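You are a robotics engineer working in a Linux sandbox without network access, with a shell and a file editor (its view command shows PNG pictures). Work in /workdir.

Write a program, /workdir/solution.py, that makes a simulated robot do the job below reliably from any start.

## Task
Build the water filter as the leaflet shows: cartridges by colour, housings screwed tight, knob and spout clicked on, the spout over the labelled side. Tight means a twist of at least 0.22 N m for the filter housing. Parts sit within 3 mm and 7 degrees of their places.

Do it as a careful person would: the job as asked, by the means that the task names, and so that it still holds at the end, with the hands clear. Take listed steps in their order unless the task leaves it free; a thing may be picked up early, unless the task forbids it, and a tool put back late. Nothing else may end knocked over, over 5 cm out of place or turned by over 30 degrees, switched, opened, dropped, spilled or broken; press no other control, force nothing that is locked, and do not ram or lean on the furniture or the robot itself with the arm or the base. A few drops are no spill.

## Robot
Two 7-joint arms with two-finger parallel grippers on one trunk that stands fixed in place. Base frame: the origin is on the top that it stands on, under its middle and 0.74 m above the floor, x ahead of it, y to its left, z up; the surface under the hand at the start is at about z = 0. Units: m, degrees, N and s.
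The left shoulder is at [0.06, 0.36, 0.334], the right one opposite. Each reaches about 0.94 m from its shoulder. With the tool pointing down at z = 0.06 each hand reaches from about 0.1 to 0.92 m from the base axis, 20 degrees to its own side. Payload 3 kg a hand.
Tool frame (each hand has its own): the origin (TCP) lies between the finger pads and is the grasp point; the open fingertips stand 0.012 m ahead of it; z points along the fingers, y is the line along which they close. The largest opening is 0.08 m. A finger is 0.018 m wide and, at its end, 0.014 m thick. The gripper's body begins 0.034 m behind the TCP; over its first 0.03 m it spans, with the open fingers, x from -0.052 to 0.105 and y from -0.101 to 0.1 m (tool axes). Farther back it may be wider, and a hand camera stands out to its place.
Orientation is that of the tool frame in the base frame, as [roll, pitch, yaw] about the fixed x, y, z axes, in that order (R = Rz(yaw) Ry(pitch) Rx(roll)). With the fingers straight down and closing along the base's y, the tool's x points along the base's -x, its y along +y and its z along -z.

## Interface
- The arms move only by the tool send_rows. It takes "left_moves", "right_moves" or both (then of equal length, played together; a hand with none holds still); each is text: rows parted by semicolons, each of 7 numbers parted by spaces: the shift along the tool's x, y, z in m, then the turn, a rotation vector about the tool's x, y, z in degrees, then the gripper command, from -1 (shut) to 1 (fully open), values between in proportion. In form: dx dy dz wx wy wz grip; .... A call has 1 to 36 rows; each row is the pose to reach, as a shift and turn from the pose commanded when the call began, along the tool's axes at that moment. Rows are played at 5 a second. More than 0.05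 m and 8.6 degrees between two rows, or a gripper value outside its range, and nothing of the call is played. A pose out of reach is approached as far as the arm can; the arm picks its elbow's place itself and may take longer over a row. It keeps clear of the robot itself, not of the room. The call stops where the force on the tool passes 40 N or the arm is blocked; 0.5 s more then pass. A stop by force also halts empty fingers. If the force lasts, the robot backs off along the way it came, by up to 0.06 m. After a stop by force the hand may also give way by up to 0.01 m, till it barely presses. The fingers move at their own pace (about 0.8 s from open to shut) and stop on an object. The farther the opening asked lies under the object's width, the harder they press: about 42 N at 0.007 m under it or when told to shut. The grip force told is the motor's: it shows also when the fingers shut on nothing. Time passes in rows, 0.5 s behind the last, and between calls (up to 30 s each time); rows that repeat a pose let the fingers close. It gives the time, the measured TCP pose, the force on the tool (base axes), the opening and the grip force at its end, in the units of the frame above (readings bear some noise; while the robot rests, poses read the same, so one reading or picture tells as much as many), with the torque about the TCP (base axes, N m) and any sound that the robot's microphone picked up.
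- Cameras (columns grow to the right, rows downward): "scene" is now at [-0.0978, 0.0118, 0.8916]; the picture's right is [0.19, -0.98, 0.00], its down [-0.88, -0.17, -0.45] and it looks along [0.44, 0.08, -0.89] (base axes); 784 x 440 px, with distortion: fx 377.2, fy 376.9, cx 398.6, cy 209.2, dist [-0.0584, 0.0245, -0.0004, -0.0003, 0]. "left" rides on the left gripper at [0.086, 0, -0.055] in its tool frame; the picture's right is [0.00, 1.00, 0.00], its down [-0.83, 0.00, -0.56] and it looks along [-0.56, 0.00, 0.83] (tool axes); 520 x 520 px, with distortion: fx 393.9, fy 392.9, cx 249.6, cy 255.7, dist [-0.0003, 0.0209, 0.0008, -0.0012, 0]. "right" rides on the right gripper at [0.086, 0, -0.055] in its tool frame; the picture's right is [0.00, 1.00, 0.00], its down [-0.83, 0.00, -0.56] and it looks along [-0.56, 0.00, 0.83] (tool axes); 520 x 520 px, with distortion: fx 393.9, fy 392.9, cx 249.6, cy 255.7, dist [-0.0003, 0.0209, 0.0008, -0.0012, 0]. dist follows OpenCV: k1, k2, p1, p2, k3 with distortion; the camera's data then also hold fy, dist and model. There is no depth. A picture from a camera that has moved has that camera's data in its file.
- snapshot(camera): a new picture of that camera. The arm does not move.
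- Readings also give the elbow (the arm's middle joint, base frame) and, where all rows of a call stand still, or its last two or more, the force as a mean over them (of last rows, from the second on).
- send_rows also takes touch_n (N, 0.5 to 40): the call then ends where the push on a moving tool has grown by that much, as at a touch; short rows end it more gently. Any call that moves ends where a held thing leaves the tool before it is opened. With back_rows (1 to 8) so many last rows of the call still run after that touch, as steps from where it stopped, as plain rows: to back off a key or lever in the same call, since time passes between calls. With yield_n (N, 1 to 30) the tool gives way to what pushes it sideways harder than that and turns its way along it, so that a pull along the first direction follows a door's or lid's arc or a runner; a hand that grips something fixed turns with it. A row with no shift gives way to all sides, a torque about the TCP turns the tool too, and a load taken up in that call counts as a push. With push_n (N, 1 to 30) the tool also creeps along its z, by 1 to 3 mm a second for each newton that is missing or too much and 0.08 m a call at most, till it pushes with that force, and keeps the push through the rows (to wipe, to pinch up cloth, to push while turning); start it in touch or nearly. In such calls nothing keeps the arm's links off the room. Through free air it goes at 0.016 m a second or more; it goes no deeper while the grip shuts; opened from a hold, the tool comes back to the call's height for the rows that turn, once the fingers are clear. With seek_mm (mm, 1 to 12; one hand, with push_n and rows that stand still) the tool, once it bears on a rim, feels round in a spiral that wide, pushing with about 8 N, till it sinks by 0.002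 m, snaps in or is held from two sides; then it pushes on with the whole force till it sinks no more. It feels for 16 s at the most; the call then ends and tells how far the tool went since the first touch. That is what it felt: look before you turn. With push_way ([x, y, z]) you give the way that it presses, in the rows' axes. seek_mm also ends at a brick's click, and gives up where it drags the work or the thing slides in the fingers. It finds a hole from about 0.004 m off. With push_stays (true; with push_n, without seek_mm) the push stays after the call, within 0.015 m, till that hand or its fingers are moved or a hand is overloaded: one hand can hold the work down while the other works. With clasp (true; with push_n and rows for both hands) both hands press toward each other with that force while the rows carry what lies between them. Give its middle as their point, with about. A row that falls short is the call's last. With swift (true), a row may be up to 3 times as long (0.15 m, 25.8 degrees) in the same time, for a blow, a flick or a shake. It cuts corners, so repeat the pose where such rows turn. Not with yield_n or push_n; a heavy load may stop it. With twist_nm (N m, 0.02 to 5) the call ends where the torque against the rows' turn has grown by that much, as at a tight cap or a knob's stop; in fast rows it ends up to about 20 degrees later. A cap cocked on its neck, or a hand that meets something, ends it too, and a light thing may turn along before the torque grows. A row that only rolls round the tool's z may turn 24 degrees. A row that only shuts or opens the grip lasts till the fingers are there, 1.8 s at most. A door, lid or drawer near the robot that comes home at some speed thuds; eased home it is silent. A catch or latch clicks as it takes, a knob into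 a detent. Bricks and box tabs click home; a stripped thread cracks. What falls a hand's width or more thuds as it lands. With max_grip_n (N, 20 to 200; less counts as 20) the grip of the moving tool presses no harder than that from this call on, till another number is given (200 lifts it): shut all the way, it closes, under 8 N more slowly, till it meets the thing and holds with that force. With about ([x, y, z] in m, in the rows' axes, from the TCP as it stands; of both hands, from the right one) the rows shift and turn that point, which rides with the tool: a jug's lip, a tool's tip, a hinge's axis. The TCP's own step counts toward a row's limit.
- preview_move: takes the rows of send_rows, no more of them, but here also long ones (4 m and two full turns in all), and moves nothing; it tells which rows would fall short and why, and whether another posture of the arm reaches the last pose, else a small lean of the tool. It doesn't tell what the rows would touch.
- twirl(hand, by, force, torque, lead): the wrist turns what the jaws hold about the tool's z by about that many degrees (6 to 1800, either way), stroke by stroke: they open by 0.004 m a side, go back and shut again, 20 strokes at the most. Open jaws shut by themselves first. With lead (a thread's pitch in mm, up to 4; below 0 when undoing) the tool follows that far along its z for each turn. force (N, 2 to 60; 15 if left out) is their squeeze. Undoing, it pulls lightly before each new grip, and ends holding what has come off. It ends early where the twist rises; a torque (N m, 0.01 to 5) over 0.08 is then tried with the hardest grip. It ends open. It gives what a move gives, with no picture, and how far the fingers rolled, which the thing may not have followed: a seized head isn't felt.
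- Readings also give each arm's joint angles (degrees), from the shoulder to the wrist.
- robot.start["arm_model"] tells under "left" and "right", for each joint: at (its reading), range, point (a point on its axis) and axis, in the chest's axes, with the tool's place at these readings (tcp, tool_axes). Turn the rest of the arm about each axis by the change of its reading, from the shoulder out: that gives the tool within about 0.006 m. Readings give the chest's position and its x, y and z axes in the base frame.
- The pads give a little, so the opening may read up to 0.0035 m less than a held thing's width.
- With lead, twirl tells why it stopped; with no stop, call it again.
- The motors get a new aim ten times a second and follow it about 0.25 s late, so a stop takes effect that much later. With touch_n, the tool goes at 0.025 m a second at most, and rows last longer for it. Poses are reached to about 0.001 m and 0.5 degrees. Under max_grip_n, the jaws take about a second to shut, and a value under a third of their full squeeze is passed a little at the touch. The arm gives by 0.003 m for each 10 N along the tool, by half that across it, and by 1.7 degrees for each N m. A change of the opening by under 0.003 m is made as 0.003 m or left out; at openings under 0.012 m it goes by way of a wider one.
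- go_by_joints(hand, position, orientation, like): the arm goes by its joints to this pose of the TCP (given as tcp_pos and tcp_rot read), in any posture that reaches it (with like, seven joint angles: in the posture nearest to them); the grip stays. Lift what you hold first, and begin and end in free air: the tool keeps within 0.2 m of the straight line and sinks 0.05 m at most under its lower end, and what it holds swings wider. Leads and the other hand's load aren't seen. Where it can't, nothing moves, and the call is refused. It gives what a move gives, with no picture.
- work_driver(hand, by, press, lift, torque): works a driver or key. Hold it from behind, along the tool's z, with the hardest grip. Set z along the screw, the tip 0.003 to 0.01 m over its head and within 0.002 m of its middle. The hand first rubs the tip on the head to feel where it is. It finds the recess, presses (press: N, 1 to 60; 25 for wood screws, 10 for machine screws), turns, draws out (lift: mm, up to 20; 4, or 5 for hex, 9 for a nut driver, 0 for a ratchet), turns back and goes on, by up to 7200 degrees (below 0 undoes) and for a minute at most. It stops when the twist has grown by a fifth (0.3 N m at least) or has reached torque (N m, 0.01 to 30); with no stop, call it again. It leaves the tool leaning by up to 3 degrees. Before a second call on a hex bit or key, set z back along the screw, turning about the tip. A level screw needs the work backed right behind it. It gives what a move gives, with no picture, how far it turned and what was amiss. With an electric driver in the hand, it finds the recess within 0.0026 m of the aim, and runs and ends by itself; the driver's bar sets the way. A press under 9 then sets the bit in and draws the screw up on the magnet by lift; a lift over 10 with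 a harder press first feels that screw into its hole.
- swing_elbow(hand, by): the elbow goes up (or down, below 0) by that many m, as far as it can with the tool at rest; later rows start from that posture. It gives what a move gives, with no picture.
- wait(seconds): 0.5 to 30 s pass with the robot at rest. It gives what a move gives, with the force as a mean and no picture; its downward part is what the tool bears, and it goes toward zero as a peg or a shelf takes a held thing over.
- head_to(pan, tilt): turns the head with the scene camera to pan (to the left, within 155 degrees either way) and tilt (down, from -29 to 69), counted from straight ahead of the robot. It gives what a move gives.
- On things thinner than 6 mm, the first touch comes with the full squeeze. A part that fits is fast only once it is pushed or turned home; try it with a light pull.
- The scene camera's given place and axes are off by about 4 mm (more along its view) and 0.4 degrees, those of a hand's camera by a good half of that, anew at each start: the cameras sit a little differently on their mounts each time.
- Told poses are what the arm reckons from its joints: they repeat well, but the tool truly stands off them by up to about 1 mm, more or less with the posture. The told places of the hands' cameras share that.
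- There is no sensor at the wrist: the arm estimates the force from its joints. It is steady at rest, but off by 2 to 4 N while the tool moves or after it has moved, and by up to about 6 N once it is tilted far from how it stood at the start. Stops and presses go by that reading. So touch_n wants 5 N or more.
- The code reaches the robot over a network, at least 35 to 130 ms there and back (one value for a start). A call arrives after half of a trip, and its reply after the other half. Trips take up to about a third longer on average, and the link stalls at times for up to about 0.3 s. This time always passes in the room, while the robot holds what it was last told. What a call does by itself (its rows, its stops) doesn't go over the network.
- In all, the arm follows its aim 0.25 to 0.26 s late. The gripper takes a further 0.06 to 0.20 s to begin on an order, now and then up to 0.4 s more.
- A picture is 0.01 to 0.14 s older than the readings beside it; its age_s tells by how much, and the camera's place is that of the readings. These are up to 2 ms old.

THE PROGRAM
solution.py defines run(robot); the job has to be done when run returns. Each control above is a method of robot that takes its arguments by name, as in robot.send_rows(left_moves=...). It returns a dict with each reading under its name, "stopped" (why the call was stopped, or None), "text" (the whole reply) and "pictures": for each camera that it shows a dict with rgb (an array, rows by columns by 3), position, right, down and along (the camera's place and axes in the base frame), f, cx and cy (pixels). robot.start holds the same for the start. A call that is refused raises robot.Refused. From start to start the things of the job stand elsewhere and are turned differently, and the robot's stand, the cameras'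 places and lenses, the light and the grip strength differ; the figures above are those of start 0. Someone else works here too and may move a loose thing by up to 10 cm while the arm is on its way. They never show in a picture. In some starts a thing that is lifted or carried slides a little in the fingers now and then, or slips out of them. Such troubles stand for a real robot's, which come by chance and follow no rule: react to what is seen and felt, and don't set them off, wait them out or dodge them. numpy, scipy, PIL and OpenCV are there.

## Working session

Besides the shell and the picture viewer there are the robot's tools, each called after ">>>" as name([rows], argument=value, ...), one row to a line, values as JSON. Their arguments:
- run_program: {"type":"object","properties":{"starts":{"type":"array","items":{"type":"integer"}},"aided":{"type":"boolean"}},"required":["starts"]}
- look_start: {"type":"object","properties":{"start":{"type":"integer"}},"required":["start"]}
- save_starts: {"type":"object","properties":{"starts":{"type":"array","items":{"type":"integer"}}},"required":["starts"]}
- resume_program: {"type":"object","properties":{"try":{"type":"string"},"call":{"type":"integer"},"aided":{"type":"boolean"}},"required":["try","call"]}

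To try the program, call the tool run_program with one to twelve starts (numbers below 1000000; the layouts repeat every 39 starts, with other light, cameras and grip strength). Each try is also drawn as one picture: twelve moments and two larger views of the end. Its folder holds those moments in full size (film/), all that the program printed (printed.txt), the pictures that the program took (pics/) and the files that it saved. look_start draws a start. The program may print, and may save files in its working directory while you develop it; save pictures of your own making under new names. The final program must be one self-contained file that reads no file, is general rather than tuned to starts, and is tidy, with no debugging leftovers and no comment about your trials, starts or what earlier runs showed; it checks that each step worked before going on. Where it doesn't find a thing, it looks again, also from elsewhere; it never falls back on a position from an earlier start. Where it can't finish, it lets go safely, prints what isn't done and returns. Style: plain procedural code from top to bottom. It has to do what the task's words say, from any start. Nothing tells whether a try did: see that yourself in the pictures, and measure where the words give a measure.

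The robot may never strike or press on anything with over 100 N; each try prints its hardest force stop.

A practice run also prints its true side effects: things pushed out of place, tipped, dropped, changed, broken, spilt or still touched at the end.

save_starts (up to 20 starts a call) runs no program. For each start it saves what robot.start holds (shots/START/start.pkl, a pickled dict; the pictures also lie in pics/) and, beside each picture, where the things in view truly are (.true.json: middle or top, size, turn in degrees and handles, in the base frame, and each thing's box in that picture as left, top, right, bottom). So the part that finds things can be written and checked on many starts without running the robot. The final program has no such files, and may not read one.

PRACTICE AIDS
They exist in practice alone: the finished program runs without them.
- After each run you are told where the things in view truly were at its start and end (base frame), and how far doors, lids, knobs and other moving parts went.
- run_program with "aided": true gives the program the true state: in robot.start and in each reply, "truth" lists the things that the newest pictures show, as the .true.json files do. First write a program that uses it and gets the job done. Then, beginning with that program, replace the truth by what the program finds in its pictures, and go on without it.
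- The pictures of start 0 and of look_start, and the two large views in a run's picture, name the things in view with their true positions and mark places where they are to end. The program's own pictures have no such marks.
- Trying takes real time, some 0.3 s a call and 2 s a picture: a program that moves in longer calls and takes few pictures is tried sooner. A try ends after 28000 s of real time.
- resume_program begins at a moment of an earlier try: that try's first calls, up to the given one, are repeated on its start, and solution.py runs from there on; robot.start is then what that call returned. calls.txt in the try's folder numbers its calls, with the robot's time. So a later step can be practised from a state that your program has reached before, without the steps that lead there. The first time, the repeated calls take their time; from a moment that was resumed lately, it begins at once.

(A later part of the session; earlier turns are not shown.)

```bash
cd /workdir; cat src/p1.py src/p2.py
```

```text
"""Build the water filter in the leaflet's order: rings, cartridges, housings, knob, spout.

Things are found by their colours in overhead pictures and measured by fitting their outlines to
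close pictures. Every move is checked against a model of the table, the things and the robot.
Poses are 4 x 4 matrices in the base frame; lengths are in metres and angles in degrees.
"""
import itertools
import time

import cv2
import numpy as np
from scipy.sparse.csgraph import dijkstra
from scipy.spatial.transform import Rotation

state = {}
things = {}


class Trouble(Exception):
    """A step did not go as planned."""


# ---------------------------------------------------------------------------------- geometry

X, Y, Z = 0, 1, 2
inverse = np.linalg.inv


def length(vectors):
    return np.sqrt(np.einsum('...i,...i', vectors, vectors))


def ramp(value, low, high):
    return np.clip((value - low) / (high - low), 0, 1)


def shift(x=0.0, y=0.0, z=0.0):
    offset = np.stack(np.broadcast_arrays(x, y, z), -1)
    pose = np.zeros(offset.shape[:-1] + (4, 4)) + np.eye(4)
    pose[..., :3, 3] = offset
    return pose


def turn(axis, degrees):
    angle = np.radians(degrees)
    i, j = (axis + 1) % 3, (axis + 2) % 3
    pose = np.zeros(np.shape(angle) + (4, 4)) + np.eye(4)
    pose[..., i, i] = pose[..., j, j] = np.cos(angle)
    pose[..., j, i] = np.sin(angle)
    pose[..., i, j] = -np.sin(angle)
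    return pose


def as_pose(motion):
    """The pose of six numbers: a shift and a rotation vector."""
    pose = shift(*motion[:3])
    pose[:3, :3] = Rotation.from_rotvec(np.radians(motion[3:])).as_matrix()
    return pose


def as_motion(pose):
    return np.r_[pose[:3, 3], np.degrees(Rotation.from_matrix(pose[:3, :3]).as_rotvec())]


def roll_pitch_yaw(pose):
    yaw = np.arctan2(pose[Y, X], pose[X, X])
    rest = turn(Z, -np.degrees(yaw)) @ pose
    return np.degrees([np.arctan2(-rest[Y, Z], rest[Y, Y]), np.arctan2(-rest[Z, X], rest[X, X]), yaw]).tolist()


def apply(pose, points):
    return points @ np.swapaxes(pose[..., :3, :3], -1, -2) + pose[..., None, :3, 3]


def at_height(pose, z):
    return shift(z=z - pose[Z, 3]) @ pose


def tilt_of(pose):
    return np.degrees(np.arccos(np.clip(pose[Z, Z], -1, 1)))


def grid(xs, ys, zs):
    return np.stack(np.meshgrid(xs, ys, zs, indexing='ij'), -1).reshape(-1, 3).astype(float)


def circles(*rims, x=0.0, y=0.0, count=40):
    """Points on level circles, each given as (radius, height)."""
    angle = np.linspace(0, 2 * np.pi, count, endpoint=False)
    return np.vstack([np.c_[x + r * np.cos(angle), y + r * np.sin(angle), z + 0 * angle]
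                      for r, z in rims])


def block(xs, ys, zs, frame=np.eye(4)):
    """A solid is (pose, half sizes, radius): a block has no radius, a rod no half width."""
    low, high = np.sort([xs, ys, zs], 1).T
    return frame @ shift(*(low + high) / 2), (high - low) / 2, 0.0


def rod(radius, zs, x=0.0, y=0.0, frame=np.eye(4)):
    return frame @ shift(x, y, np.mean(zs)), np.array([0, 0, np.ptp(zs) / 2]), radius


def placed(pose, solids):
    return [(pose @ frame, half, radius) for frame, half, radius in solids]


def skin(solids, gap=0.013):
    """Points on the surfaces of solids."""
    found = []
    for frame, half, radius in solids:
        xs, ys, zs = (np.linspace(-h, h, int(2 * h / gap) + 2) for h in half)
        if radius:
            points = circles(*[(radius, z) for z in zs], count=int(6.3 * radius / gap) + 4)
        else:
            points = grid(xs, ys, zs)
            points = points[np.isclose(abs(points), half).any(1)]
        found.append(apply(frame, points))
    return np.vstack(found)


def distance(points, solids, most=0.12):
    """How far each point is from the nearest solid, up to a limit; below zero inside."""
    flat = points.reshape(-1, 3)
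    least = np.full(len(flat), most)
    low, high = flat.min(0) - most, flat.max(0) + most
    frames, halves, radii = map(np.array, zip(*solids))
    extent = np.einsum('nij,nj->ni', abs(frames[:, :3, :3]), halves) + radii[:, None]
    near = ((frames[:, :3, 3] + extent > low) & (frames[:, :3, 3] - extent < high)).all(1)
    for frame, half, radius in zip(frames[near], halves[near], radii[near]):
        x, y, z = abs(frame[:3, :3].T @ (flat - frame[:3, 3]).T) - half[:, None]
        side = np.sqrt(np.maximum(x, 0) ** 2 + np.maximum(y, 0) ** 2) + np.minimum(np.maximum(x, y), 0) - radius
        gap = np.sqrt(np.maximum(side, 0) ** 2 + np.maximum(z, 0) ** 2) + np.minimum(np.maximum(side, z), 0)
        least = np.minimum(least, gap)
    return least.reshape(points.shape[:-1])


def first_hit(origin, directions, solids, grow):
    """How far rays of unit length run before they enter one of the grown solids."""
    nearest = np.full(len(directions), np.inf)
    for frame, half, radius in solids:
        start, size = origin - frame[:3, 3], half + grow + [radius, radius, 0]
        close = np.flatnonzero(start @ start - (directions @ start) ** 2 < size @ size)
        if not len(close):
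            continue
        start, way = start @ frame[:3, :3], frame[:3, :3].T @ directions[close].T + 1e-12
        middle, reach = -start[:, None] / way, abs(size[:, None] / way)
        enter, leave = (middle - reach).max(0), (middle + reach).min(0)
        if radius:
            square = way[X] ** 2 + way[Y] ** 2
            middle = -(start[:2] @ way[:2]) / square
            inside = middle ** 2 + (size[X] ** 2 - start[:2] @ start[:2]) / square
            reach = np.sqrt(inside.clip(0))
            enter, leave = np.maximum(enter, middle - reach), np.minimum(leave, middle + reach)
        nearest[close] = np.minimum(nearest[close], np.where((enter < leave) & (enter > 0), enter, np.inf))
    return nearest


# ---------------------------------------------------------------------------------- the parts
# A part's frame has its origin in the middle of its underside as it is fitted, z up.

NECKS = (-0.135, -0.05, 0.035)
SOCKET, STEM = 0.105, 0.152
COLOURS = ('beige', 'black', 'blue')
RINGS_ON_BOARD = (-0.110, -0.023, 0.064)
HOLDERS = {'board': shift(0.124, 0.010, 0.0125), 'base': shift(SOCKET, 0, 0.0425)}
SPOUT_LEAN = 3
ARCH = shift(0.035, 0, 0.125)
LEAFLET_FRONT = shift(-0.096, 0, 0.002) @ turn(Y, 28)
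SIZE = {'ring': (0.0285, 0.005), 'cartridge': (0.0185, 0.112), 'housing': (0.0285, 0.13),
        'knob': (0.014, 0.02)}
MIDDLE = {'spout': 0.08, **{kind: height / 2 for kind, (_, height) in SIZE.items()}}

SOLIDS = {
    'base': [block((-0.178, 0.178), (-0.043, 0.043), (0, 0.035)),
             *[rod(0.023, (0.036, 0.053), x) for x in NECKS],
             *[rod(0.006, (0.036, 0.063), x) for x in NECKS],
             rod(0.0105, (0.036, 0.058), SOCKET), rod(0.011, (0.036, 0.044), STEM),
             rod(0.003, (0.044, 0.055), STEM)],
    'board': [block((-0.15, 0.15), (-0.04, 0.04), (0, 0.011)),
              block((-0.142, 0.096), (-0.014, 0.014), (0.011, 0.019)),
              rod(0.0095, (0.012, 0.032), 0.124, 0.010)],
    'leaflet': [block((0, 0.1), (-0.21, 0.21), (0, 0.297), LEAFLET_FRONT)],
    'ring': [rod(0.0275, (0.0005, 0.0045))],
    'cartridge': [rod(0.018, (0, 0.112)), rod(0.0185, (0.107, 0.112))],
    'housing': [rod(0.0285, (0, 0.02)), rod(0.0265, (0.02, 0.113)), rod(0.028, (0.113, 0.126)),
                rod(0.024, (0.126, 0.13))],
    'knob': [rod(0.0135, (0, 0.016)), rod(0.01, (0.016, 0.02))],
    'spout': [rod(0.005, (0, 0.125)), rod(0.009, (0.02, 0.043)), rod(0.005, (0.11, 0.125), 0.07),
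              *[rod(0.005, (-0.007, 0.007), -0.0345, 0, ARCH @ turn(Y, a))
                for a in np.arange(11.25, 180, 22.5)]],
}


def rounded_rectangle(half_x, half_y, radius, z):
    return np.vstack([circles((radius, z), x=x * (half_x - radius), y=y * (half_y - radius), count=12)
                      for x in (-1, 1) for y in (-1, 1)])


# Each set of points stands for the outline of its convex hull.
OUTLINES = {
    'base': [np.vstack([rounded_rectangle(0.18, 0.045, 0.004, z) for z in (0.004, 0.032)]
                       + [rounded_rectangle(0.1777, 0.0426, 0.002, z) for z in (0, 0.036)]),
             *[circles((0.023, 0.036), (0.023, 0.051), (0.022, 0.052), x=x) for x in NECKS],
             *[grid([x - 0.016, x + 0.016], [-0.04, -0.032], [0.0362]) for x in NECKS[1:]],
             circles((0.0106, 0.036), (0.0106, 0.0578), x=SOCKET),
             circles((0.011, 0.036), (0.011, 0.044), x=STEM),
             circles((0.003, 0.044), (0.003, 0.054), (0.002, 0.055), x=STEM)],
    'board': [grid([-0.15, 0.15], [-0.04, 0.04], [0, 0.012])],
    'ring': [circles((0.027, 0), (0.0282, 0.0011), (0.0282, 0.0039), (0.027, 0.005))],
    'cartridge': [circles((0.017, 0), (0.0184, 0.0015), (0.0184, 0.007)),
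                  circles((0.0184, 0.105), (0.0184, 0.1105), (0.017, 0.112)),
                  circles((0.0178, 0.007), (0.0178, 0.105)),
                  *[circles((radius, z)) for radius in (0.0079, 0.017) for z in (0, 0.112)]],
    'housing': [circles((0.0283, 0), (0.0283, 0.02)), circles((0.0266, 0.02), (0.0266, 0.1122)),
                circles((0.0277, 0.1122), (0.0277, 0.1257), (0.0238, 0.13)), circles((0.0238, 0.13))],
    'knob': [circles((0.0137, 0), (0.0137, 0.016), (0.0109, 0.02)), circles((0.0109, 0.02))],
    'leaflet': [apply(LEAFLET_FRONT, grid(0, [-0.21, 0.21], [0, 0.297]))],
    'collar': [circles((0.009, 0.02), (0.009, 0.043)), circles((0.009, 0.043))],
    # Chrome mirrors the table at its flanks, so that only the core of the spout's tube stands out.
    'spout': [circles((0.0066, 0.02), (0.0066, 0.043)), circles((0.0036, 0.045), (0.0036, 0.125)),
              circles((0.0036, 0.11), (0.0036, 0.125), x=0.07),
              *[apply(ARCH @ turn(Y, np.array([a, a + 22.5])),
                      circles((0.0036, 0), x=-0.035, count=16)).reshape(-1, 3)
                for a in np.arange(0, 180, 22.5)]],
}
SOLIDS['collar'] = SOLIDS['spout']


# ---------------------------------------------------------------------------------- the robot's shape

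HANDS = ('left', 'right')
OTHER = {'left': 'right', 'right': 'left'}
MIRROR = {'left': -1, 'right': 1}
UPPER_ARM, FOREARM, HAND = np.array([[0.0825, 0, 0.316], [-0.0825, 0, 0.384], [-0.088, 0, 0.207]])
JOINT_AXES = (Z, Y, Z, Y, Z, Y, Z)
JOINT_OFFSETS = {3: UPPER_ARM, 4: FOREARM, 6: HAND}
LOWEST = np.array([-164, -99, -164, 35, -164, -33, -209])
HIGHEST = np.array([164, 99, 164, 174, 164, 179, 119])
PARKED = np.array([25., -22, -45, 90, 0, 100, -30])
OVERHEAD = np.array([0., -19, 0, 117, 0, 117, 0])
ASIDE = np.array([[23., 7, 0, 91, 18, 122, 27], [-20, -5, 0, 105, -15, 122, 60]])
FINGERTIP = 0.013
STAND = [rod(0.025, (0, 0.8), frame=turn(Y, -6.8)), rod(0.05, (0, 0.1)),
         *[block((-0.1, 0.12), (y - 0.1, y + 0.1), (0, 0.03)) for y in (-0.36, 0.36)]]

# Balls that cover the right arm, whose mirror image the left one is: link, centre in the link's frame, radius.
BALLS = np.array([
    [0, 0, 0, -0.27, 0.085], [0, -0.08, 0, -0.28, 0.08], [1, 0, 0, -0.17, 0.06],
    [1, 0, -0.03, -0.09, 0.06], [1, 0, -0.07, 0, 0.062], [1, 0, 0, 0, 0.06], [2, 0, 0.07, 0, 0.062],
    [2, 0, 0.035, 0.08, 0.06], [2, 0, 0, 0.16, 0.058], [3, 0, 0, 0.23, 0.058],
    [3, 0.045, 0.03, 0.28, 0.058], [3, 0.0825, 0.055, 0.316, 0.056], [4, 0, -0.055, 0, 0.056],
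    [4, -0.045, -0.03, 0.04, 0.058], [4, -0.0825, 0, 0.1, 0.058], [5, 0, 0, -0.22, 0.058],
    [5, 0, 0.04, -0.17, 0.045], [5, 0, 0.07, -0.115, 0.04], [5, 0, 0.08, -0.06, 0.04],
    [5, 0, 0.075, 0, 0.055], [6, 0, 0, 0, 0.055], [6, -0.088, 0, -0.035, 0.05],
    [6, -0.088, 0, 0.02, 0.05], [7, 0, 0, -0.13, 0.047], [7, 0, 0.075, -0.11, 0.03],
    [7, 0, -0.075, -0.11, 0.03], [7, 0, 0.077, -0.06, 0.032], [7, 0, -0.077, -0.06, 0.032],
    [7, 0, 0.035, -0.065, 0.034], [7, 0, -0.035, -0.065, 0.034], [7, -0.03, 0, -0.06, 0.028],
    [7, 0.093, 0, -0.065, 0.028], [7, 0.05, 0, -0.08, 0.018], [7, 0, 0.048, -0.012, 0.026],
    [7, 0, -0.048, -0.012, 0.026], [7, 0, 0, -0.01, 0.026]])
BALL_LINK, BALL_RADIUS = BALLS[:, 0].astype(int), BALLS[:, 4]

GRIPPER_BODY = [block((-0.022, 0.022), (-0.102, 0.102), (-0.034, -0.115)),
                block((-0.052, -0.022), (-0.018, 0.018), (-0.04, -0.08)),
                block((0.07, 0.113), (-0.016, 0.016), (-0.042, -0.088)),
                block((0.022, 0.07), (-0.012, 0.012), (-0.06, -0.095))]


def fingers(opening):
    finger = [block((-0.009, 0.009), (0, 0.015), (-0.009, FINGERTIP)),
              block((-0.0105, 0.0105), (-0.012, 0), (-0.03, 0), shift(0, 0.015, -0.008) @ turn(X, 27))]
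    return placed(shift(y=opening / 2), finger) + placed(turn(Z, 180) @ shift(y=opening / 2), finger)


def links(hand, posture):
    """The frames of an arm's eight links; the last is the tool's."""
    frames = [shift(0.06, -0.36 * MIRROR[hand], 0.334) + np.zeros(np.shape(posture)[:-1] + (4, 4))]
    for joint, axis in enumerate(JOINT_AXES):
        step = turn(axis, posture[..., joint] * (MIRROR[hand] if axis == Z else 1))
        step[..., :3, 3] = JOINT_OFFSETS.get(joint, 0)
        frames.append(frames[-1] @ step)
    return np.stack(frames, -3)


def tool_at(hand, posture):
    return links(hand, posture)[..., -1, :, :]


def arm_balls(hand, posture):
    frames = links(hand, posture)[..., BALL_LINK, :3, :]
    return np.einsum('...nij,nj->...ni', frames[..., :3], BALLS[:, 1:4] * [1, MIRROR[hand], 1]) + frames[..., 3]


def postures(hand, tool):
    """The postures that reach a tool pose, for the last joint in steps of four degrees."""
    mirror = MIRROR[hand]
    last = np.arange(LOWEST[6] + 3, HIGHEST[6], 4.0)
    wrist = tool @ turn(Z, -mirror * last) @ shift(*-HAND)
    reach = wrist[:, :3, 3] - [0.06, -0.36 * mirror, 0.334]
    upper, fore = length(UPPER_ARM), length(FOREARM)
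    cosine = (length(reach) ** 2 - upper ** 2 - fore ** 2) / (2 * upper * fore)
    elbow = np.degrees(np.arccos(cosine.clip(-1, 1)) + np.arctan2(UPPER_ARM[X], UPPER_ARM[Z])
                       - np.arctan2(FOREARM[X], FOREARM[Z]))
    in_forearm = turn(Y, -elbow)[:, :3, :3] @ UPPER_ARM + FOREARM
    in_wrist = np.einsum('nji,nj->ni', wrist[:, :3, :3], reach)
    sine = -in_wrist[:, Y] / in_forearm[:, X]
    possible = (abs(cosine) < 1) & (abs(sine) < 1)
    angle = np.degrees(np.arcsin(sine.clip(-1, 1)))
    found = []
    for roll, flip in itertools.product((angle, 180 - angle), (1, -1)):
        bend = np.degrees(np.arctan2(in_forearm[:, X] * np.cos(np.radians(roll)), in_forearm[:, Z])
                          - np.arctan2(in_wrist[:, X], in_wrist[:, Z]))
        arm = wrist @ turn(Y, -bend) @ turn(Z, -roll) @ turn(Y, -elbow)
        shoulder = np.degrees([mirror * np.arctan2(flip * arm[:, Y, Z], flip * arm[:, X, Z]),
                               flip * np.arccos(arm[:, Z, Z].clip(-1, 1)),
                               mirror * np.arctan2(flip * arm[:, Z, Y], -flip * arm[:, Z, X])])
        posture = (np.c_[shoulder.T, elbow, mirror * roll, bend, last] - LOWEST) % 360 + LOWEST
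        found.append(posture[possible & (posture < HIGHEST).all(1)])
    return np.vstack(found)


def follow(hand, posture, goal):
    """Where the least joint motion leads on a short way to the goal, and whether it arrives."""
    signs = np.array([MIRROR[hand] if axis == Z else 1 for axis in JOINT_AXES])
    for _ in range(3):
        frames = links(hand, posture)[..., :3, :]
        tool = frames[..., -1, :, :]
        twist = sum(np.cross(tool[..., i], goal[..., :3, i]) for i in range(3)) / 2
        error = np.concatenate([goal[..., :3, 3] - tool[..., 3], 0.3 * twist], -1)
        axes = np.stack([frames[..., i + 1, :, axis] for i, axis in enumerate(JOINT_AXES)], -2)
        axes = axes * signs[:, None]
        levers = tool[..., None, :, 3] - frames[..., 1:, :, 3]
        effect = np.concatenate([np.cross(axes, levers), 0.3 * axes], -1)
        normal = np.swapaxes(effect, -1, -2) @ effect + 1e-5 * np.eye(6)
        posture = posture + np.degrees(effect @ np.linalg.solve(normal, error[..., None]))[..., 0]
    return posture, length(error) < 0.002
```

```bash
cd /workdir; cat src/p3.py src/p4.py
```

```text
# ---------------------------------------------------------------------------------- moving the hands

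def call(control, **arguments):
    state['reply'] = getattr(state['robot'], control)(**arguments)
    return state['reply']


def reading(hand, name):
    return np.array(state['reply'][f'{hand}_{name}'], float)


def joints(hand):
    return reading(hand, 'joint angles')


def tool_pose(hand):
    pose = shift(*reading(hand, 'tcp_pos'))
    pose[:3, :3] = Rotation.from_euler('xyz', reading(hand, 'tcp_rot'), degrees=True).as_matrix()
    return pose


def heard(*sounds):
    lines = [line for line in state['reply']['text'].splitlines() if line.startswith('heard')]
    return any(sound in line for sound in sounds for line in lines)


def lose(name):
    """Forget where a thing is; a part may from now on lie in any way, most likely near its last place."""
    thing = things.pop(name)
    if thing['kind'] in MIDDLE:
        state['lost'][name] = (thing['pose'] @ shift(z=MIDDLE[thing['kind']]))[:2, 3]


def check_load(hand):
    """Notice a thing that has left the fingers, and keep the place of one that has not."""
    load = state['load']
    if load and load['hand'] == hand:
        things[load['name']]['pose'] = tool_pose(hand) @ load['hold']
        if ('left the tool' in (state['reply']['stopped'] or '') or reading(hand, 'grip_force') < 0.5
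                or reading(hand, 'finger_gap') < min(load['gap'] - 0.002, 0.6 * load['gap'])):
            state.update(load=None, shaken=True)
            lose(load['name'])
            raise Trouble(f'the {load["name"]} left the fingers')


def play(hand, motions, **options):
    """Play rows, each a motion from the present pose; tell why they were stopped, if so."""
    rows = ';'.join(' '.join(f'{n:.5f}' for n in (*motion, state['grip'][hand])) for motion in motions)
    stopped = call('send_rows', **{f'{hand}_moves': rows}, **options)['stopped']
    check_load(hand)
    return stopped


def set_fingers(hand, opening, **options):
    state['grip'][hand] = opening / 0.04 - 1
    play(hand, [np.zeros(6)], **options)


def slide(hand, goal, speed=0.16, **options):
    """Move the tool in a straight line; tell why it was stopped, if so."""
    motion = as_motion(inverse(tool_pose(hand)) @ goal)
    count = int(max(length(motion[:3]) * 5 / speed, length(motion[3:]) / 6)) + 1
    parts = np.arange(1, min(count, 36) + 1) / count
    stopped = play(hand, [motion * part for part in parts], **options)
    return slide(hand, goal, speed, **options) if count > 36 and not stopped else stopped


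def reach(hand, goal, speed=0.16, within=0.002, tip=np.zeros(3)):
    """Move through free air, and correct until the tip, given in the tool's frame, is in place."""
    for _ in range(3):
        if slide(hand, goal, speed):
            raise Trouble('the hand met something on its way')
        miss = length(apply(tool_pose(hand), tip[None]) - apply(goal, tip[None]))[0]
        if miss < within:
            return
    if miss > 0.003:
        raise Trouble('the hand fell short of its goal')


def lower_to_touch(hand, goal, force=7, speed=0.02):
    """Move toward the goal until something is felt; tell how far above the goal that was."""
    slide(hand, goal, speed, touch_n=force)
    return tool_pose(hand)[Z, 3] - goal[Z, 3]


def swing(hand, posture):
    """Go straight in joint space, in legs on which the tool keeps near a straight line."""
    start = joints(hand)
    path = tool_at(hand, np.linspace(start, posture, 9))[:, :3, 3]
    stray = length(path - np.linspace(path[0], path[-1], 9)).max()
    if stray < 0.16 and path[:, Z].min() > min(path[0, Z], path[-1, Z]) - 0.035:
        try:
            reply = call('go_by_joints', hand=hand, position=path[-1].tolist(),
                         orientation=roll_pitch_yaw(tool_at(hand, posture)), like=posture.tolist())
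            check_load(hand)
            if reply['stopped'] or length(tool_pose(hand)[:3, 3] - path[-1]) > 0.01:
                raise Trouble('the arm was stopped on its way')
            return
        except state['robot'].Refused:
            if abs(posture - start).max() < 4:
                raise
    swing(hand, (start + posture) / 2)
    swing(hand, posture)


# ---------------------------------------------------------------------------------- pictures

def project(view, points):
    """The pixels of points, and how far ahead of the camera they lie."""
    local = (points - view['pose'][:3, 3]) @ view['pose'][:3, :3]
    ahead = local[..., Z].clip(1e-4)
    x, y = local[..., X] / ahead, local[..., Y] / ahead
    k1, k2, p1, p2, k3 = view['dist']
    square = np.minimum(x * x + y * y, 4)
    radial = 1 + square * (k1 + square * (k2 + square * k3))
    u = x * radial + 2 * p1 * x * y + p2 * (square + 2 * x * x)
    v = y * radial + 2 * p2 * x * y + p1 * (square + 2 * y * y)
    return np.stack([view['f'] * u + view['cx'], view['fy'] * v + view['cy']], -1)


def in_frame(view, pixels):
    height, width = view['image'].shape[:2]
    u, v = pixels[..., 0], pixels[..., 1]
    return (u > 2) & (u < width - 3) & (v > 2) & (v < height - 3)


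def sample(view, image, points):
    """The picture's values at those of the points that lie in it."""
    pixels = project(view, points)
    u, v = np.rint(pixels[in_frame(view, pixels)]).astype(int).T
    return image[v, u]


def colour_maps(view):
    """How much each pixel is of each colour, judged against the table's wood in this camera."""
    red, green, blue = np.moveaxis(np.log(view['image'] + 4), -1, 0)
    colour = np.stack([red - blue, green - (red + blue) / 2, (red + green + blue) / 3], -1)
    if view['camera'] not in state['wood']:
        table = sample(view, colour, grid(np.arange(0.15, 0.7, 0.01), np.arange(-0.5, 0.5, 0.01), 0))
        state['wood'][view['camera']] = np.median(table[table[:, 0] > np.median(table[:, 0]) - 0.2], 0)
    warmth, tint, light = np.moveaxis(colour - state['wood'][view['camera']], -1, 0)
    slope = np.hypot(*np.gradient(light))
    maps = {'light': light, 'warmth': warmth, 'edge': ramp(slope, 0.04, 0.1),
            'black': ramp(light, -0.6, -1.0), 'dark': ramp(light, 0.25, -0.1),
            'red': cv2.dilate(ramp(tint, -0.04, -0.16) * ramp(warmth, -0.3, -0.1), np.ones((3, 3))),
            'blue': ramp(warmth, -0.7, -1.0) * ramp(light, -1.7, -1.3),
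            'grey': ramp(warmth, -0.22, -0.4) * ramp(warmth, -0.95, -0.75) * ramp(light, -1.2, -0.9),
            'beige': ramp(warmth, -0.45, -0.33) * ramp(tint - 0.12 * warmth, 0.005, 0.03)
            * ramp(light, -1.0, -0.6), 'wood': ramp(warmth, -0.3, -0.15)}
    maps['other'] = 1 - maps['wood']
    maps['thin'] = cv2.morphologyEx(maps['other'], cv2.MORPH_TOPHAT, np.ones((17, 17)))
    maps['pale'] = maps['other'] * ramp(light, 0.1, 0.4)
    return maps


def robot_solids(camera):
    """What of the robot may stand in a camera's view."""
    solids = list(STAND)
    for hand in HANDS:
        shown = (BALL_LINK < 7) | (hand != camera)
        solids += [rod(r, (-0.8 * r, 0.8 * r), frame=shift(*centre))
                   for centre, r in zip(arm_balls(hand, joints(hand))[shown], BALL_RADIUS[shown])]
        solids += placed(tool_pose(hand), fingers(reading(hand, 'finger_gap')))
    return solids


def take_picture(camera):
    time.sleep(0.2)
    picture = state['robot'].snapshot(camera=camera)['pictures'][camera]
    left, _, right = np.linalg.svd(np.column_stack([picture[k] for k in ('right', 'down', 'along')]))
    pose = shift(*picture['position'])
    pose[:3, :3] = left @ right
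    view = {key: picture[key] for key in ('f', 'fy', 'cx', 'cy', 'dist')}
    view.update(camera=camera, pose=pose @ state['mount'].get(camera, np.eye(4)),
                image=cv2.GaussianBlur(picture['rgb'].astype(np.float32), (0, 0), 0.7),
                robot=robot_solids(camera))
    view['maps'] = colour_maps(view)
    return view


def solids_of(names):
    return [solid for name in names
            for solid in placed(things[name]['pose'], SOLIDS[things[name]['kind']])]


def all_but(*names):
    return [name for name in things if name not in names]


# ---------------------------------------------------------------------------------- fitting outlines

def outline_points(view, kind, pose, hiding):
    """Points, in the thing's frame, on its visible outlines, with the outlines' normals."""
    points, normals = [], []
    for part in OUTLINES[kind]:
        pixels = project(view, apply(pose, part)).clip(-1e4, 1e4)
        corners = cv2.convexHull(pixels.astype(np.float32), returnPoints=False).ravel()
        ends = np.roll(corners, -1)
        sides = pixels[ends] - pixels[corners]
        run = np.r_[0, np.cumsum(length(sides))]
        at = np.arange(1.5, run[-1], max(3, run[-1] / 600))
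        side = np.searchsorted(run, at, 'right') - 1
        share = ((at - run[side]) / length(sides[side]))[:, None]
        points.append(part[corners[side]] * (1 - share) + part[ends[side]] * share)
        normals.append(sides[side, ::-1] * [1, -1] / length(sides[side])[:, None])
    points, normals = np.vstack(points), np.vstack(normals)
    origin = view['pose'][:3, 3]
    rays = apply(pose, points) - origin
    far = length(rays)
    rays /= far[:, None]
    shown = (in_frame(view, project(view, apply(pose, points)))
             & (first_hit(origin, rays, placed(pose, SOLIDS[kind]), -0.0025 if kind == 'spout' else -0.0006) > far - 0.002)
             & (first_hit(origin, rays, hiding + view['robot'], 0.0015) > far - 0.003))
    return points[shown], normals[shown]


def edge_strengths(view, pixels, normals, offsets):
    """How sharply the colour changes at these offsets along each normal."""
    along = np.r_[offsets[0] - 0.5, offsets, offsets[-1] + 0.5]
    line = (pixels[:, None] + along[:, None] * normals[:, None]).astype(np.float32)
    colours = cv2.remap(view['image'], line[..., 0], line[..., 1], cv2.INTER_CUBIC,
                        borderMode=cv2.BORDER_REPLICATE)
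    change = colours[:, 2:] - colours[:, :-2]
    brightness = change.mean(-1)
    return np.hypot(brightness, 2 * length(change - brightness[..., None]))


def best_guess(strengths, offsets, effects, now):
    """Search at random, ever more narrowly, for the change that lays most outline on edges."""
    gain = ramp(strengths, 2, 9) * (strengths >= cv2.dilate(strengths, np.ones((1, 9))) * 0.7)
    rows = np.arange(len(gain))[:, None]
    guesses = np.zeros((1, len(now)))
    for spread in (1.0, 0.6, 0.35, 0.2, 0.1, 0.05):
        guesses = np.repeat(guesses, 1500 // len(guesses), 0)
        guesses[1:] += state['random'].normal(0, spread, guesses[1:].shape)
        blurred = cv2.GaussianBlur(gain, (41, 1), 1 + 4 * spread)
        at = np.rint((effects @ guesses.T - offsets[0]) * 2).astype(int).clip(0, len(offsets) - 1)
        score = blurred[rows, at].mean(0) / blurred.max(1).mean().clip(1e-6)
        guesses = guesses[np.argsort(0.004 * length(guesses + now) ** 2 - score)[:30]]
    return guesses[0]


def fit(views, kind, pose, frame, spread, hiding, mount_spread=np.zeros(6)):
    """Fit a thing's outlines to pictures.

    The thing may shift and turn in the given frame, and the camera on its mount, by about the
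    given spreads. Returns the thing's pose, the camera's correction and the share of the outline
    that lies on edges.
    """
    spread = np.r_[spread, mount_spread]
    steps = np.diag(spread)[spread > 0]
    change = np.zeros(len(steps))

    def posed(change):
        motion = change @ steps
        return frame @ as_pose(motion[:6]) @ inverse(frame) @ pose, as_pose(motion[6:])

    def pixels_of(view, points, change):
        thing, mount = posed(change)
        return project(dict(view, pose=view['pose'] @ mount), apply(thing, points))

    for span in (45, 12, 4, 2.5, 2):
        offsets = np.arange(-span, span + 0.1, 0.5)
        strengths, effects = [], []
        for view in views:
            thing, mount = posed(change)
            points, normals = outline_points(dict(view, pose=view['pose'] @ mount), kind, thing, hiding)
            if len(points):
                pixels = pixels_of(view, points, change)
                strengths.append(edge_strengths(view, pixels, normals, offsets))
                effects.append(np.column_stack([
                    ((pixels_of(view, points, change + 0.01 * step) - pixels) * normals).sum(1) * 100
                    for step in np.eye(len(change))]))
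        if sum(map(len, strengths)) < 12:
            return pose, np.eye(4), 0.0
        strengths, effects = np.vstack(strengths), np.vstack(effects)
        if span > 5:
            scale = span / 45
            some = slice(None, None, len(strengths) // 400 + 1)
            change = change + scale * best_guess(strengths[some], offsets, effects[some] * scale,
                                                 change / scale * (span == 45))
            continue
        middle, before, after = strengths[:, 1:-1], strengths[:, :-2], strengths[:, 2:]
        peaks = middle * (middle >= after) * (middle > before) * np.exp(-(offsets[1:-1] / span) ** 2)
        at = np.arange(len(peaks)), peaks.argmax(1)
        bend = np.maximum(2 * middle[at] - before[at] - after[at], 1e-6)
        miss = offsets[1:-1][at[1]] + (0.25 * (after[at] - before[at]) / bend).clip(-0.5, 0.5)
        weight = ramp(peaks.max(1), 2, 7)
        step = np.zeros(len(change))
        for tolerance in (span / 2, span / 3, 0.7, 0.6):
            trust = weight / (1 + ((miss - effects @ step) / tolerance) ** 2) ** 2
            normal = effects.T @ (effects * trust[:, None]) + np.eye(len(change))
            step = np.linalg.solve(normal, effects.T @ (trust * miss) - change)
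        change = change + step
    return *posed(change), float(np.mean(weight * np.exp(-(miss - effects @ step) ** 2)))
```

```bash
cd /workdir; cat src/p5.py
```

```text
# ---------------------------------------------------------------------------------- finding things
# A clue is (colour, points in the thing's frame, the way that they face).

def all_round(colour, points):
    return colour, points, points * 0


def on_top(colour, points):
    return colour, points, points * 0 + [0, 0, 1]


def on_side(colour, radius, *heights):
    points = circles(*[(radius, z) for z in heights], count=12)
    return colour, points, points * [1, 1, 0] / radius


def on_ends(colour, radius, height):
    points = circles((radius, 0), (radius, height), count=10)
    return colour, points, np.sign(points - height / 2) * [0, 0, 1]


def both(*clues):
    return clues[0][0], *(np.vstack([clue[part] for clue in clues]) for part in (1, 2))


def standing(kind):
    """A stance is (resting pose, the turns to try, more clues)."""
    colour, points, normals = on_side('wood', SIZE[kind][0] + 0.014, 0)
    return np.eye(4), [0], [(colour, points, normals + [0, 0, 0.3])]


def lying(kind):
    radius, height = SIZE[kind]
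    around = np.vstack([grid(0, [-radius - 0.014, radius + 0.014], np.linspace(0, height, 4)),
                        grid(0, [-0.01, 0.01], [-0.02, height + 0.02])])
    return (shift(z=radius) @ turn(Y, 90) @ shift(z=-height / 2), np.arange(0, 180, 12),
            [('wood', around, around * 0 + [-1, 0, 0])])


def cartridge_clues(colour):
    return [on_side(colour, 0.018, 0.056), on_side(colour, 0.018, 0.012, 0.035, 0.077, 0.1),
            both(on_ends('grey', 0.013, 0.112), on_side('grey', 0.0185, 0.002, 0.11)),
            on_ends('dark', 0.002, 0.112)]


SPOUT_LINE = np.vstack([grid(0, 0, np.arange(0.02, 0.12, 0.015)),
                        (ARCH @ turn(Y, np.arange(0, 200, 15)) @ [-0.035, 0, 0, 1])[:, :3]])
CLUES = {
    'leaflet': [on_top('other', apply(LEAFLET_FRONT, grid(0, [-0.02, 0.02], [0.03, 0.1, 0.2]))),
                on_top('edge', apply(LEAFLET_FRONT, np.vstack([
                    grid(0, [-0.21, 0.21], np.linspace(0, 0.297, 8)),
                    grid(0, np.linspace(-0.21, 0.21, 8), [0, 0.297])]))),
                on_top('pale', apply(LEAFLET_FRONT, grid(0, np.linspace(-0.2, 0.2, 9), [0.01, 0.29]))),
                on_top('wood', np.vstack([grid(-0.11, np.linspace(-0.2, 0.2, 9), 0),
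                                          grid([-0.09, -0.06, -0.03], [-0.24, 0.24], 0)]))],
    'base': [on_top('grey', circles((0.015, 0.036), (0.035, 0.036), count=6)),
             on_top('grey', grid(np.linspace(-0.17, 0.17, 9), [-0.036, 0.036], 0.036)),
             on_top('wood', np.vstack([grid(np.linspace(-0.17, 0.17, 6), [-0.068, 0.068], 0.02),
                                       grid([-0.2, 0.2], [-0.03, 0, 0.03], 0.02)])),
             on_top('pale', grid([-0.172, -0.092, -0.008, 0.075, 0.128, 0.172], [-0.02, 0.02], 0.036)),
             on_top('dark', np.vstack([circles((0.014, 0.05), x=x, count=6) for x in NECKS]))],
    'board': [on_top('edge', circles((0.005, 0.02), (0.012, 0.02), count=6)),
              on_top('wood', grid(np.linspace(-0.14, 0.14, 6), [-0.034, 0.034], 0.012)),
              on_top('edge', np.vstack([grid(np.linspace(-0.15, 0.15, 10), [-0.04, 0.04], 0.012),
                                        grid([-0.15, 0.15], np.linspace(-0.04, 0.04, 10), 0.012)])),
              on_top('edge', grid(np.linspace(-0.14, 0.09, 8), [-0.012, 0.012], 0.02)),
              *[on_top(colour, apply(HOLDERS['board'] @ turn(Y, SPOUT_LEAN), SPOUT_LINE))
                for colour in ('edge', 'other')]],
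    'ring': [on_top('red', circles((0.026, 0.004), count=24))],
    'housing': [on_side('grey', 0.027, 0.055, 0.075),
                both(on_side('pale', 0.028, 0.005, 0.015), on_top('pale', circles((0.027, 0.02), count=6))),
                both(on_side('pale', 0.028, 0.116, 0.124), on_top('pale', circles((0.02, 0.13), count=12))),
                on_side('other', 0.026, 0.03, 0.05, 0.08, 0.1), on_side('dark', 0.026, 0.04, 0.065, 0.09)],
    'knob': [both(on_side('blue', 0.013, 0.004, 0.014), on_ends('blue', 0.008, 0.02))],
    'spout': [all_round('thin', SPOUT_LINE[4:5]), all_round('thin', SPOUT_LINE[:7]),
              all_round('thin', SPOUT_LINE[7:]), all_round('other', SPOUT_LINE)],
    **{f'{colour} cartridge': cartridge_clues(colour) for colour in COLOURS},
}
STANCES = {
    'leaflet': [(np.eye(4), np.arange(-50, 51, 5), [])],
    'base': [(np.eye(4), np.arange(0, 360, 8), [])],
    'board': [(np.eye(4), np.arange(0, 360, 8), [])],
    'ring': [(np.eye(4), [0], [])],
    'cartridge': [standing('cartridge'), lying('cartridge')],
    'housing': [standing('housing'), lying('housing')],
    'knob': [standing('knob')],
    'spout': [(shift(z=0.0072) @ turn(X, side * 92.3) @ shift(z=-0.08), np.arange(0, 360, 10), [])
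              for side in (1, -1)],
}
LEVEL_BONUS = {'ring': 0.08, 'cartridge': 0.1, 'housing': 0.08, 'knob': 0.1, 'spout': 0.08}
ASKEW = {'ring': ([0, 12, 24, 36, 50], 0), 'spout': ([60, 75, 90, 105, 120], [-115, -90, -65, 65, 90, 115])}


def hide(view, solids, grow=0.008, before=0.04):
    """Note, for every third pixel, how far the view is free: up to a little before these solids."""
    if 'free' not in view:
        height, width = view['image'].shape[:2]
        pixels = grid(np.arange(1, width + 1, 3), np.arange(1, height + 1, 3), 0)[:, None, :2]
        lens = np.array([[view['f'], 0, view['cx']], [0, view['fy'], view['cy']], [0, 0, 1]])
        rays = cv2.undistortPoints(pixels.copy(), lens, np.array(view['dist']))[:, 0]
        rays = np.c_[rays, np.ones(len(rays))] @ view['pose'][:3, :3].T
        view['rays'] = rays / length(rays)[:, None]
        view['free'] = np.full(((width + 2) // 3, (height + 2) // 3), np.inf)
    hit = first_hit(view['pose'][:3, 3], view['rays'], solids, grow) - before
    view['free'] = np.minimum(view['free'], hit.reshape(view['free'].shape))


def in_batches(function, rows, size):
    return np.concatenate([function(some) for some in np.array_split(rows, len(rows) // size + 1)])


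def agreement(views, clue, poses, blur):
    """For each pose, how much of a clue's colour the pictures show at its points."""
    colour, points, normals = clue
    maps = [cv2.GaussianBlur(view['maps'][colour], (0, 0), blur) for view in views]
    bias = (length(normals) == 0) - 0.15

    def score(poses):
        places, facing = apply(poses, points), normals @ np.swapaxes(poses[:, :3, :3], 1, 2)
        total, weight = 0.002 * len(points), 0.02 * len(points)
        for view, shown in zip(views, maps):
            pixels = project(view, places)
            inside = in_frame(view, pixels)
            u, v = (np.rint(pixels[..., i] * inside).astype(int) for i in (0, 1))
            rays = view['pose'][:3, 3] - places
            far = length(rays)
            seen = (np.einsum('...i,...i', facing, rays) / far + bias).clip(0)
            seen *= inside & (view['free'][u // 3, v // 3] > far)
            total += (seen * shown[v, u]).sum(1)
            weight += seen.sum(1)
        return total / weight

    return in_batches(score, poses, 12000 // len(points))


def search(views, clues, stance, turns, spots, allowed=lambda poses: np.ones(len(poses))):
    """The pose that fits the clues best, and how well, from 0 to 1.

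    The stance is tried at the spots with the given turns, each a yaw, a tilt and a roll.
    """
    def poses(guesses):
        yaw, tilt, roll = guesses[:, 3:].T
        return shift(*guesses[:, :3].T) @ turn(Z, yaw) @ turn(Y, tilt) @ turn(Z, roll) @ stance

    random, varies = state['random'], np.ptp(turns, axis=0) > 0
    score = agreement(views, clues[0], shift(*spots.T) @ stance, 3)
    spots = spots[np.argsort(-score)[:min(2500, (score > 0.4 * score.max()).sum())]]
    pairs = random.permutation(len(spots) * len(turns))[:100000]
    guesses = np.c_[spots[pairs // len(turns)], turns[pairs % len(turns)]]
    scatter = np.r_[0.005, 0.005, 0.005 * varies[1], varies * [3, 5, 10]]
    for blur, spread in ((3, 1.0), *[(2, 0.6)] * (1 + 4 * varies[1]), (1.2, 0.3), (1, 0.15), (0.8, 0)):
        tried = in_batches(poses, guesses, 2000)
        score = in_batches(allowed, tried, 2000)
        for clue in clues[1:] + clues[:1]:
            score = score * (agreement(views, clue, tried, blur) + 0.02)
            best = np.argsort(-score)[:max(1500, len(score) // 3)]
            guesses, tried, score = guesses[best], tried[best], score[best]
        if spread:
            guesses = np.repeat(guesses[:75], 20, 0)
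            guesses += random.normal(0, spread, guesses.shape) * scatter
    return tried[0], score[0] ** (1 / len(clues))


def table_limits(views):
    """The table's far, right and left edges."""
    xs, ys = np.arange(0.2, 1.0, 0.01), np.arange(-0.9, 0.9, 0.01)
    shown = agreement(views, on_top('wood', np.zeros((1, 3))), shift(*grid(xs, ys, 0).T), 1)
    wood = cv2.morphologyEx((shown > 0.6).reshape(len(xs), -1).astype(np.uint8), cv2.MORPH_OPEN,
                            np.ones((4, 4)))
    across = ys[wood[:45].mean(0) > 0.25]
    along = xs[wood[:, (ys > across.min()) & (ys < across.max())].mean(1) > 0.25]
    return along.max(), across.min(), across.max()


def carry(name, pose):
    """Give a thing a new pose, and with it those that ride on it."""
    motion = pose @ inverse(things[name]['pose'])
    for other, thing in things.items():
        if other == name or thing['on'] == name:
            thing['pose'] = motion @ thing['pose']


def middle_of(name):
    thing = things[name]
    return (thing['pose'] @ shift(z=MIDDLE.get(thing['kind'], 0)))[:3, 3]


def in_holder(name):
    return name == 'spout' and tilt_of(things[name]['pose']) < 10


def hole_below(views, pose):
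    """Above zero if the pictures show the knob's hole at its underside, below zero if at its top."""
    total, weight = 0, 1
    for view, end in itertools.product(views, (0, 1)):
        face, side = pose @ shift(z=end * SIZE['knob'][1]), 2 * end - 1
        ray = view['pose'][:3, 3] - face[:3, 3]
        facing = max(side * face[:3, Z] @ ray / length(ray) - 0.25, 0) / length(ray)
        light = sample(view, view['maps']['light'], apply(face, circles((0.0012, 0), (0.008, 0), count=8)))
        if len(light) == 16:
            total -= side * facing * (np.clip(light[8:].mean() - light[:8].mean(), 0, 0.3) - 0.15)
            weight += facing
    return total / weight


def lifted_clear(name, pose):
    """The pose, raised a little if the thing would else stick in what it lies on."""
    shape, solids = apply(pose, SKINS[things[name]['kind']]), surroundings(name)
    rise = next((z for z in np.arange(0, 0.006, 0.001)
                 if distance(shape + [0, 0, z], solids).min() > 0.001), 0)
    return shift(z=rise) @ pose


def best_fit(views, name, spread):
    """Fit a thing's outlines in the ways that it can have moved; gives its pose and the share."""
    kind, pose = things[name]['kind'], things[name]['pose']
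    hiding, lost = solids_of(all_but(name)), name in state['lost']
    if in_holder(name):
        pose, _, share = fit(views, kind, pose, shift(*pose[:3, 3]), [0.0003, 0.0003, 0, 0.5, 0.5, 6], hiding)
        note('fit', name, [(pose, 0, share)])
        return pose, share
    frame, starts, fits = shift(*middle_of(name)), [pose], []
    if kind == 'housing' or (kind == 'knob' and lost):
        starts.append(pose @ shift(z=SIZE[kind][1]) @ turn(Y, 180))
    spin = 0 if kind in SIZE and abs(pose[Z, Z]) > 0.999 else 400 * spread
    for start in starts:
        pose, _, share = fit(views, kind, start, frame, [spread, spread, 0, 0, 0, spin], hiding)
        if lost:
            askew, _, more = fit(views, kind, start, frame, [spread] * 3 + [1500 * spread] * 3, hiding)
            note('fit', name, [(pose, 0, share), (askew, 0, more)])
            if more > share + LEVEL_BONUS[kind]:
                pose, share = lifted_clear(name, askew), more
        fits.append((share + (5 * hole_below(views, pose) if kind == 'knob' else 0), pose, share))
    note('fit', name, [(f[1], 0, f[2]) for f in fits])
    return max(fits, key=lambda found: found[0])[1:]


def kind_of(name):
    return next(word for word in name.split() if word in SOLIDS)


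def clues_of(name):
    if name == 'board' and not riders('base'):
        rings = np.vstack([circles((0.026, 0.024), x=x, count=8) for x in RINGS_ON_BOARD])
        return CLUES[name][:2] + [on_top('red', rings)] + CLUES[name][2:]
    return CLUES.get(name) or CLUES[kind_of(name)]


def spots_on_table(heights):
    far, right, left = state['table']
    return grid(np.arange(0.05, far, 0.01), np.arange(right + 0.02, left - 0.02, 0.01), heights)


def holder_places(name):
    """Where the spout may stand, as (pose, what it rides on)."""
    lost = name in state['lost']
    holders = [holder for holder in HOLDERS if holder in things and (lost or holder == 'board')]
    return [(things[holder]['pose'] @ HOLDERS[holder] @ turn(Z, yaw) @ turn(Y, SPOUT_LEAN),
             'board' if holder == 'board' else None)
            for holder in holders for yaw in (range(0, 360, 20) if lost else [0])]


def level_places(views, name):
    """Where a thing may rest in its usual way."""
    places = holder_places(name) if name == 'spout' else []
    if name == 'spout' and name not in state['lost']:
        return places
    spots = spots_on_table(0)
    if 'board' in things:
        spots[distance(spots + [0, 0, 0.01], solids_of(['board'])) < 0.005, Z] = 0.02
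    taken = solids_of(all_but('board', name, *riders(name))) + STAND
    spots = spots[distance(spots + [0, 0, 0.004], taken) > 0.005]
    pose, score = max((search(views, clues_of(name) + more, stance, grid(yaws, 0, 0), spots)
                       for stance, yaws, more in STANCES[kind_of(name)]), key=lambda found: found[1])
    note('find', name, score)
    return places + [(pose, 'board' if pose[Z, 3] == 0.02 else None)] * bool(score > 0.45)


def supports(name):
    """The things on which this one can come to lie so that the pictures show them as one."""
    return [other for other in all_but(name)
            if other in HOLDERS or (kind_of(other), kind_of(name)) == ('cartridge', 'housing')]


def unburied(name, poses):
    """Near one for poses in which the thing does not stick in what it lies on."""
    shape = SKINS[kind_of(name)]
    points = apply(poses, shape[np.linspace(0, len(shape) - 1, 9).astype(int)])
    depth = np.minimum(distance(points, solids_of(supports(name)), 0.001), points[..., Z])
    return ramp(depth, -0.008, -0.002).mean(-1) ** 2


def askew_places(views, name, near):
    """Where a thing may lie after a fall, on or against others: near its last place, or anywhere."""
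    kind, under, places = kind_of(name), supports(name), []
    views = [{key: view[key] for key in view if key != 'free'} for view in views]
    for view in views:
        hide(view, solids_of(under), 0.003, 0)
        hide(view, view['robot'] + solids_of(all_but(*under)), 0.005, 1)
    spots = spots_on_table(np.arange(0.005, 0.12, 0.012))
    spots = spots[(length(spots[:, :2] - state['lost'][name]) < 0.17) == near]
    turns = grid(np.arange(0, 360, 12), *ASKEW.get(kind, (np.arange(0, 91, 15), 0)))
    for _ in range(3):
        if len(spots):
            pose, score = search(views, clues_of(name), shift(z=-MIDDLE[kind]), turns, spots,
                                 lambda poses: unburied(name, poses))
            note('find', name, score)
            spots = spots[length(spots - (pose @ shift(z=MIDDLE[kind]))[:3, 3]) > (0.025 if near else 0.08)]
            places += [(pose, None)] * bool(score > 0.4)
    return places


def find(views, name):
    """Search the pictures for a thing, and add it to the things if it is there."""
    kind, lost = kind_of(name), name in state['lost']

    def measured(places, bonus):
        for pose, on in places:
            things[name] = {'kind': kind, 'pose': pose, 'on': on}
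            fitted, share = best_fit(views, name, 0.003)
            del things[name]
            if share > 0.33:
                yield share * (1 if bonus else unburied(name, fitted)) + bonus, fitted, on
            elif not lost:
                yield 0, pose, on

    found = list(measured(level_places(views, name), LEVEL_BONUS.get(kind, 1)))
    for near in (True, False):
        if lost and (near or not any(merit > 0.52 for merit, _, _ in found)):
            found += measured(askew_places(views, name, near), 0)
    if found:
        _, pose, on = max(found, key=lambda place: place[0])
        things[name] = {'kind': kind, 'pose': pose, 'on': on}
```

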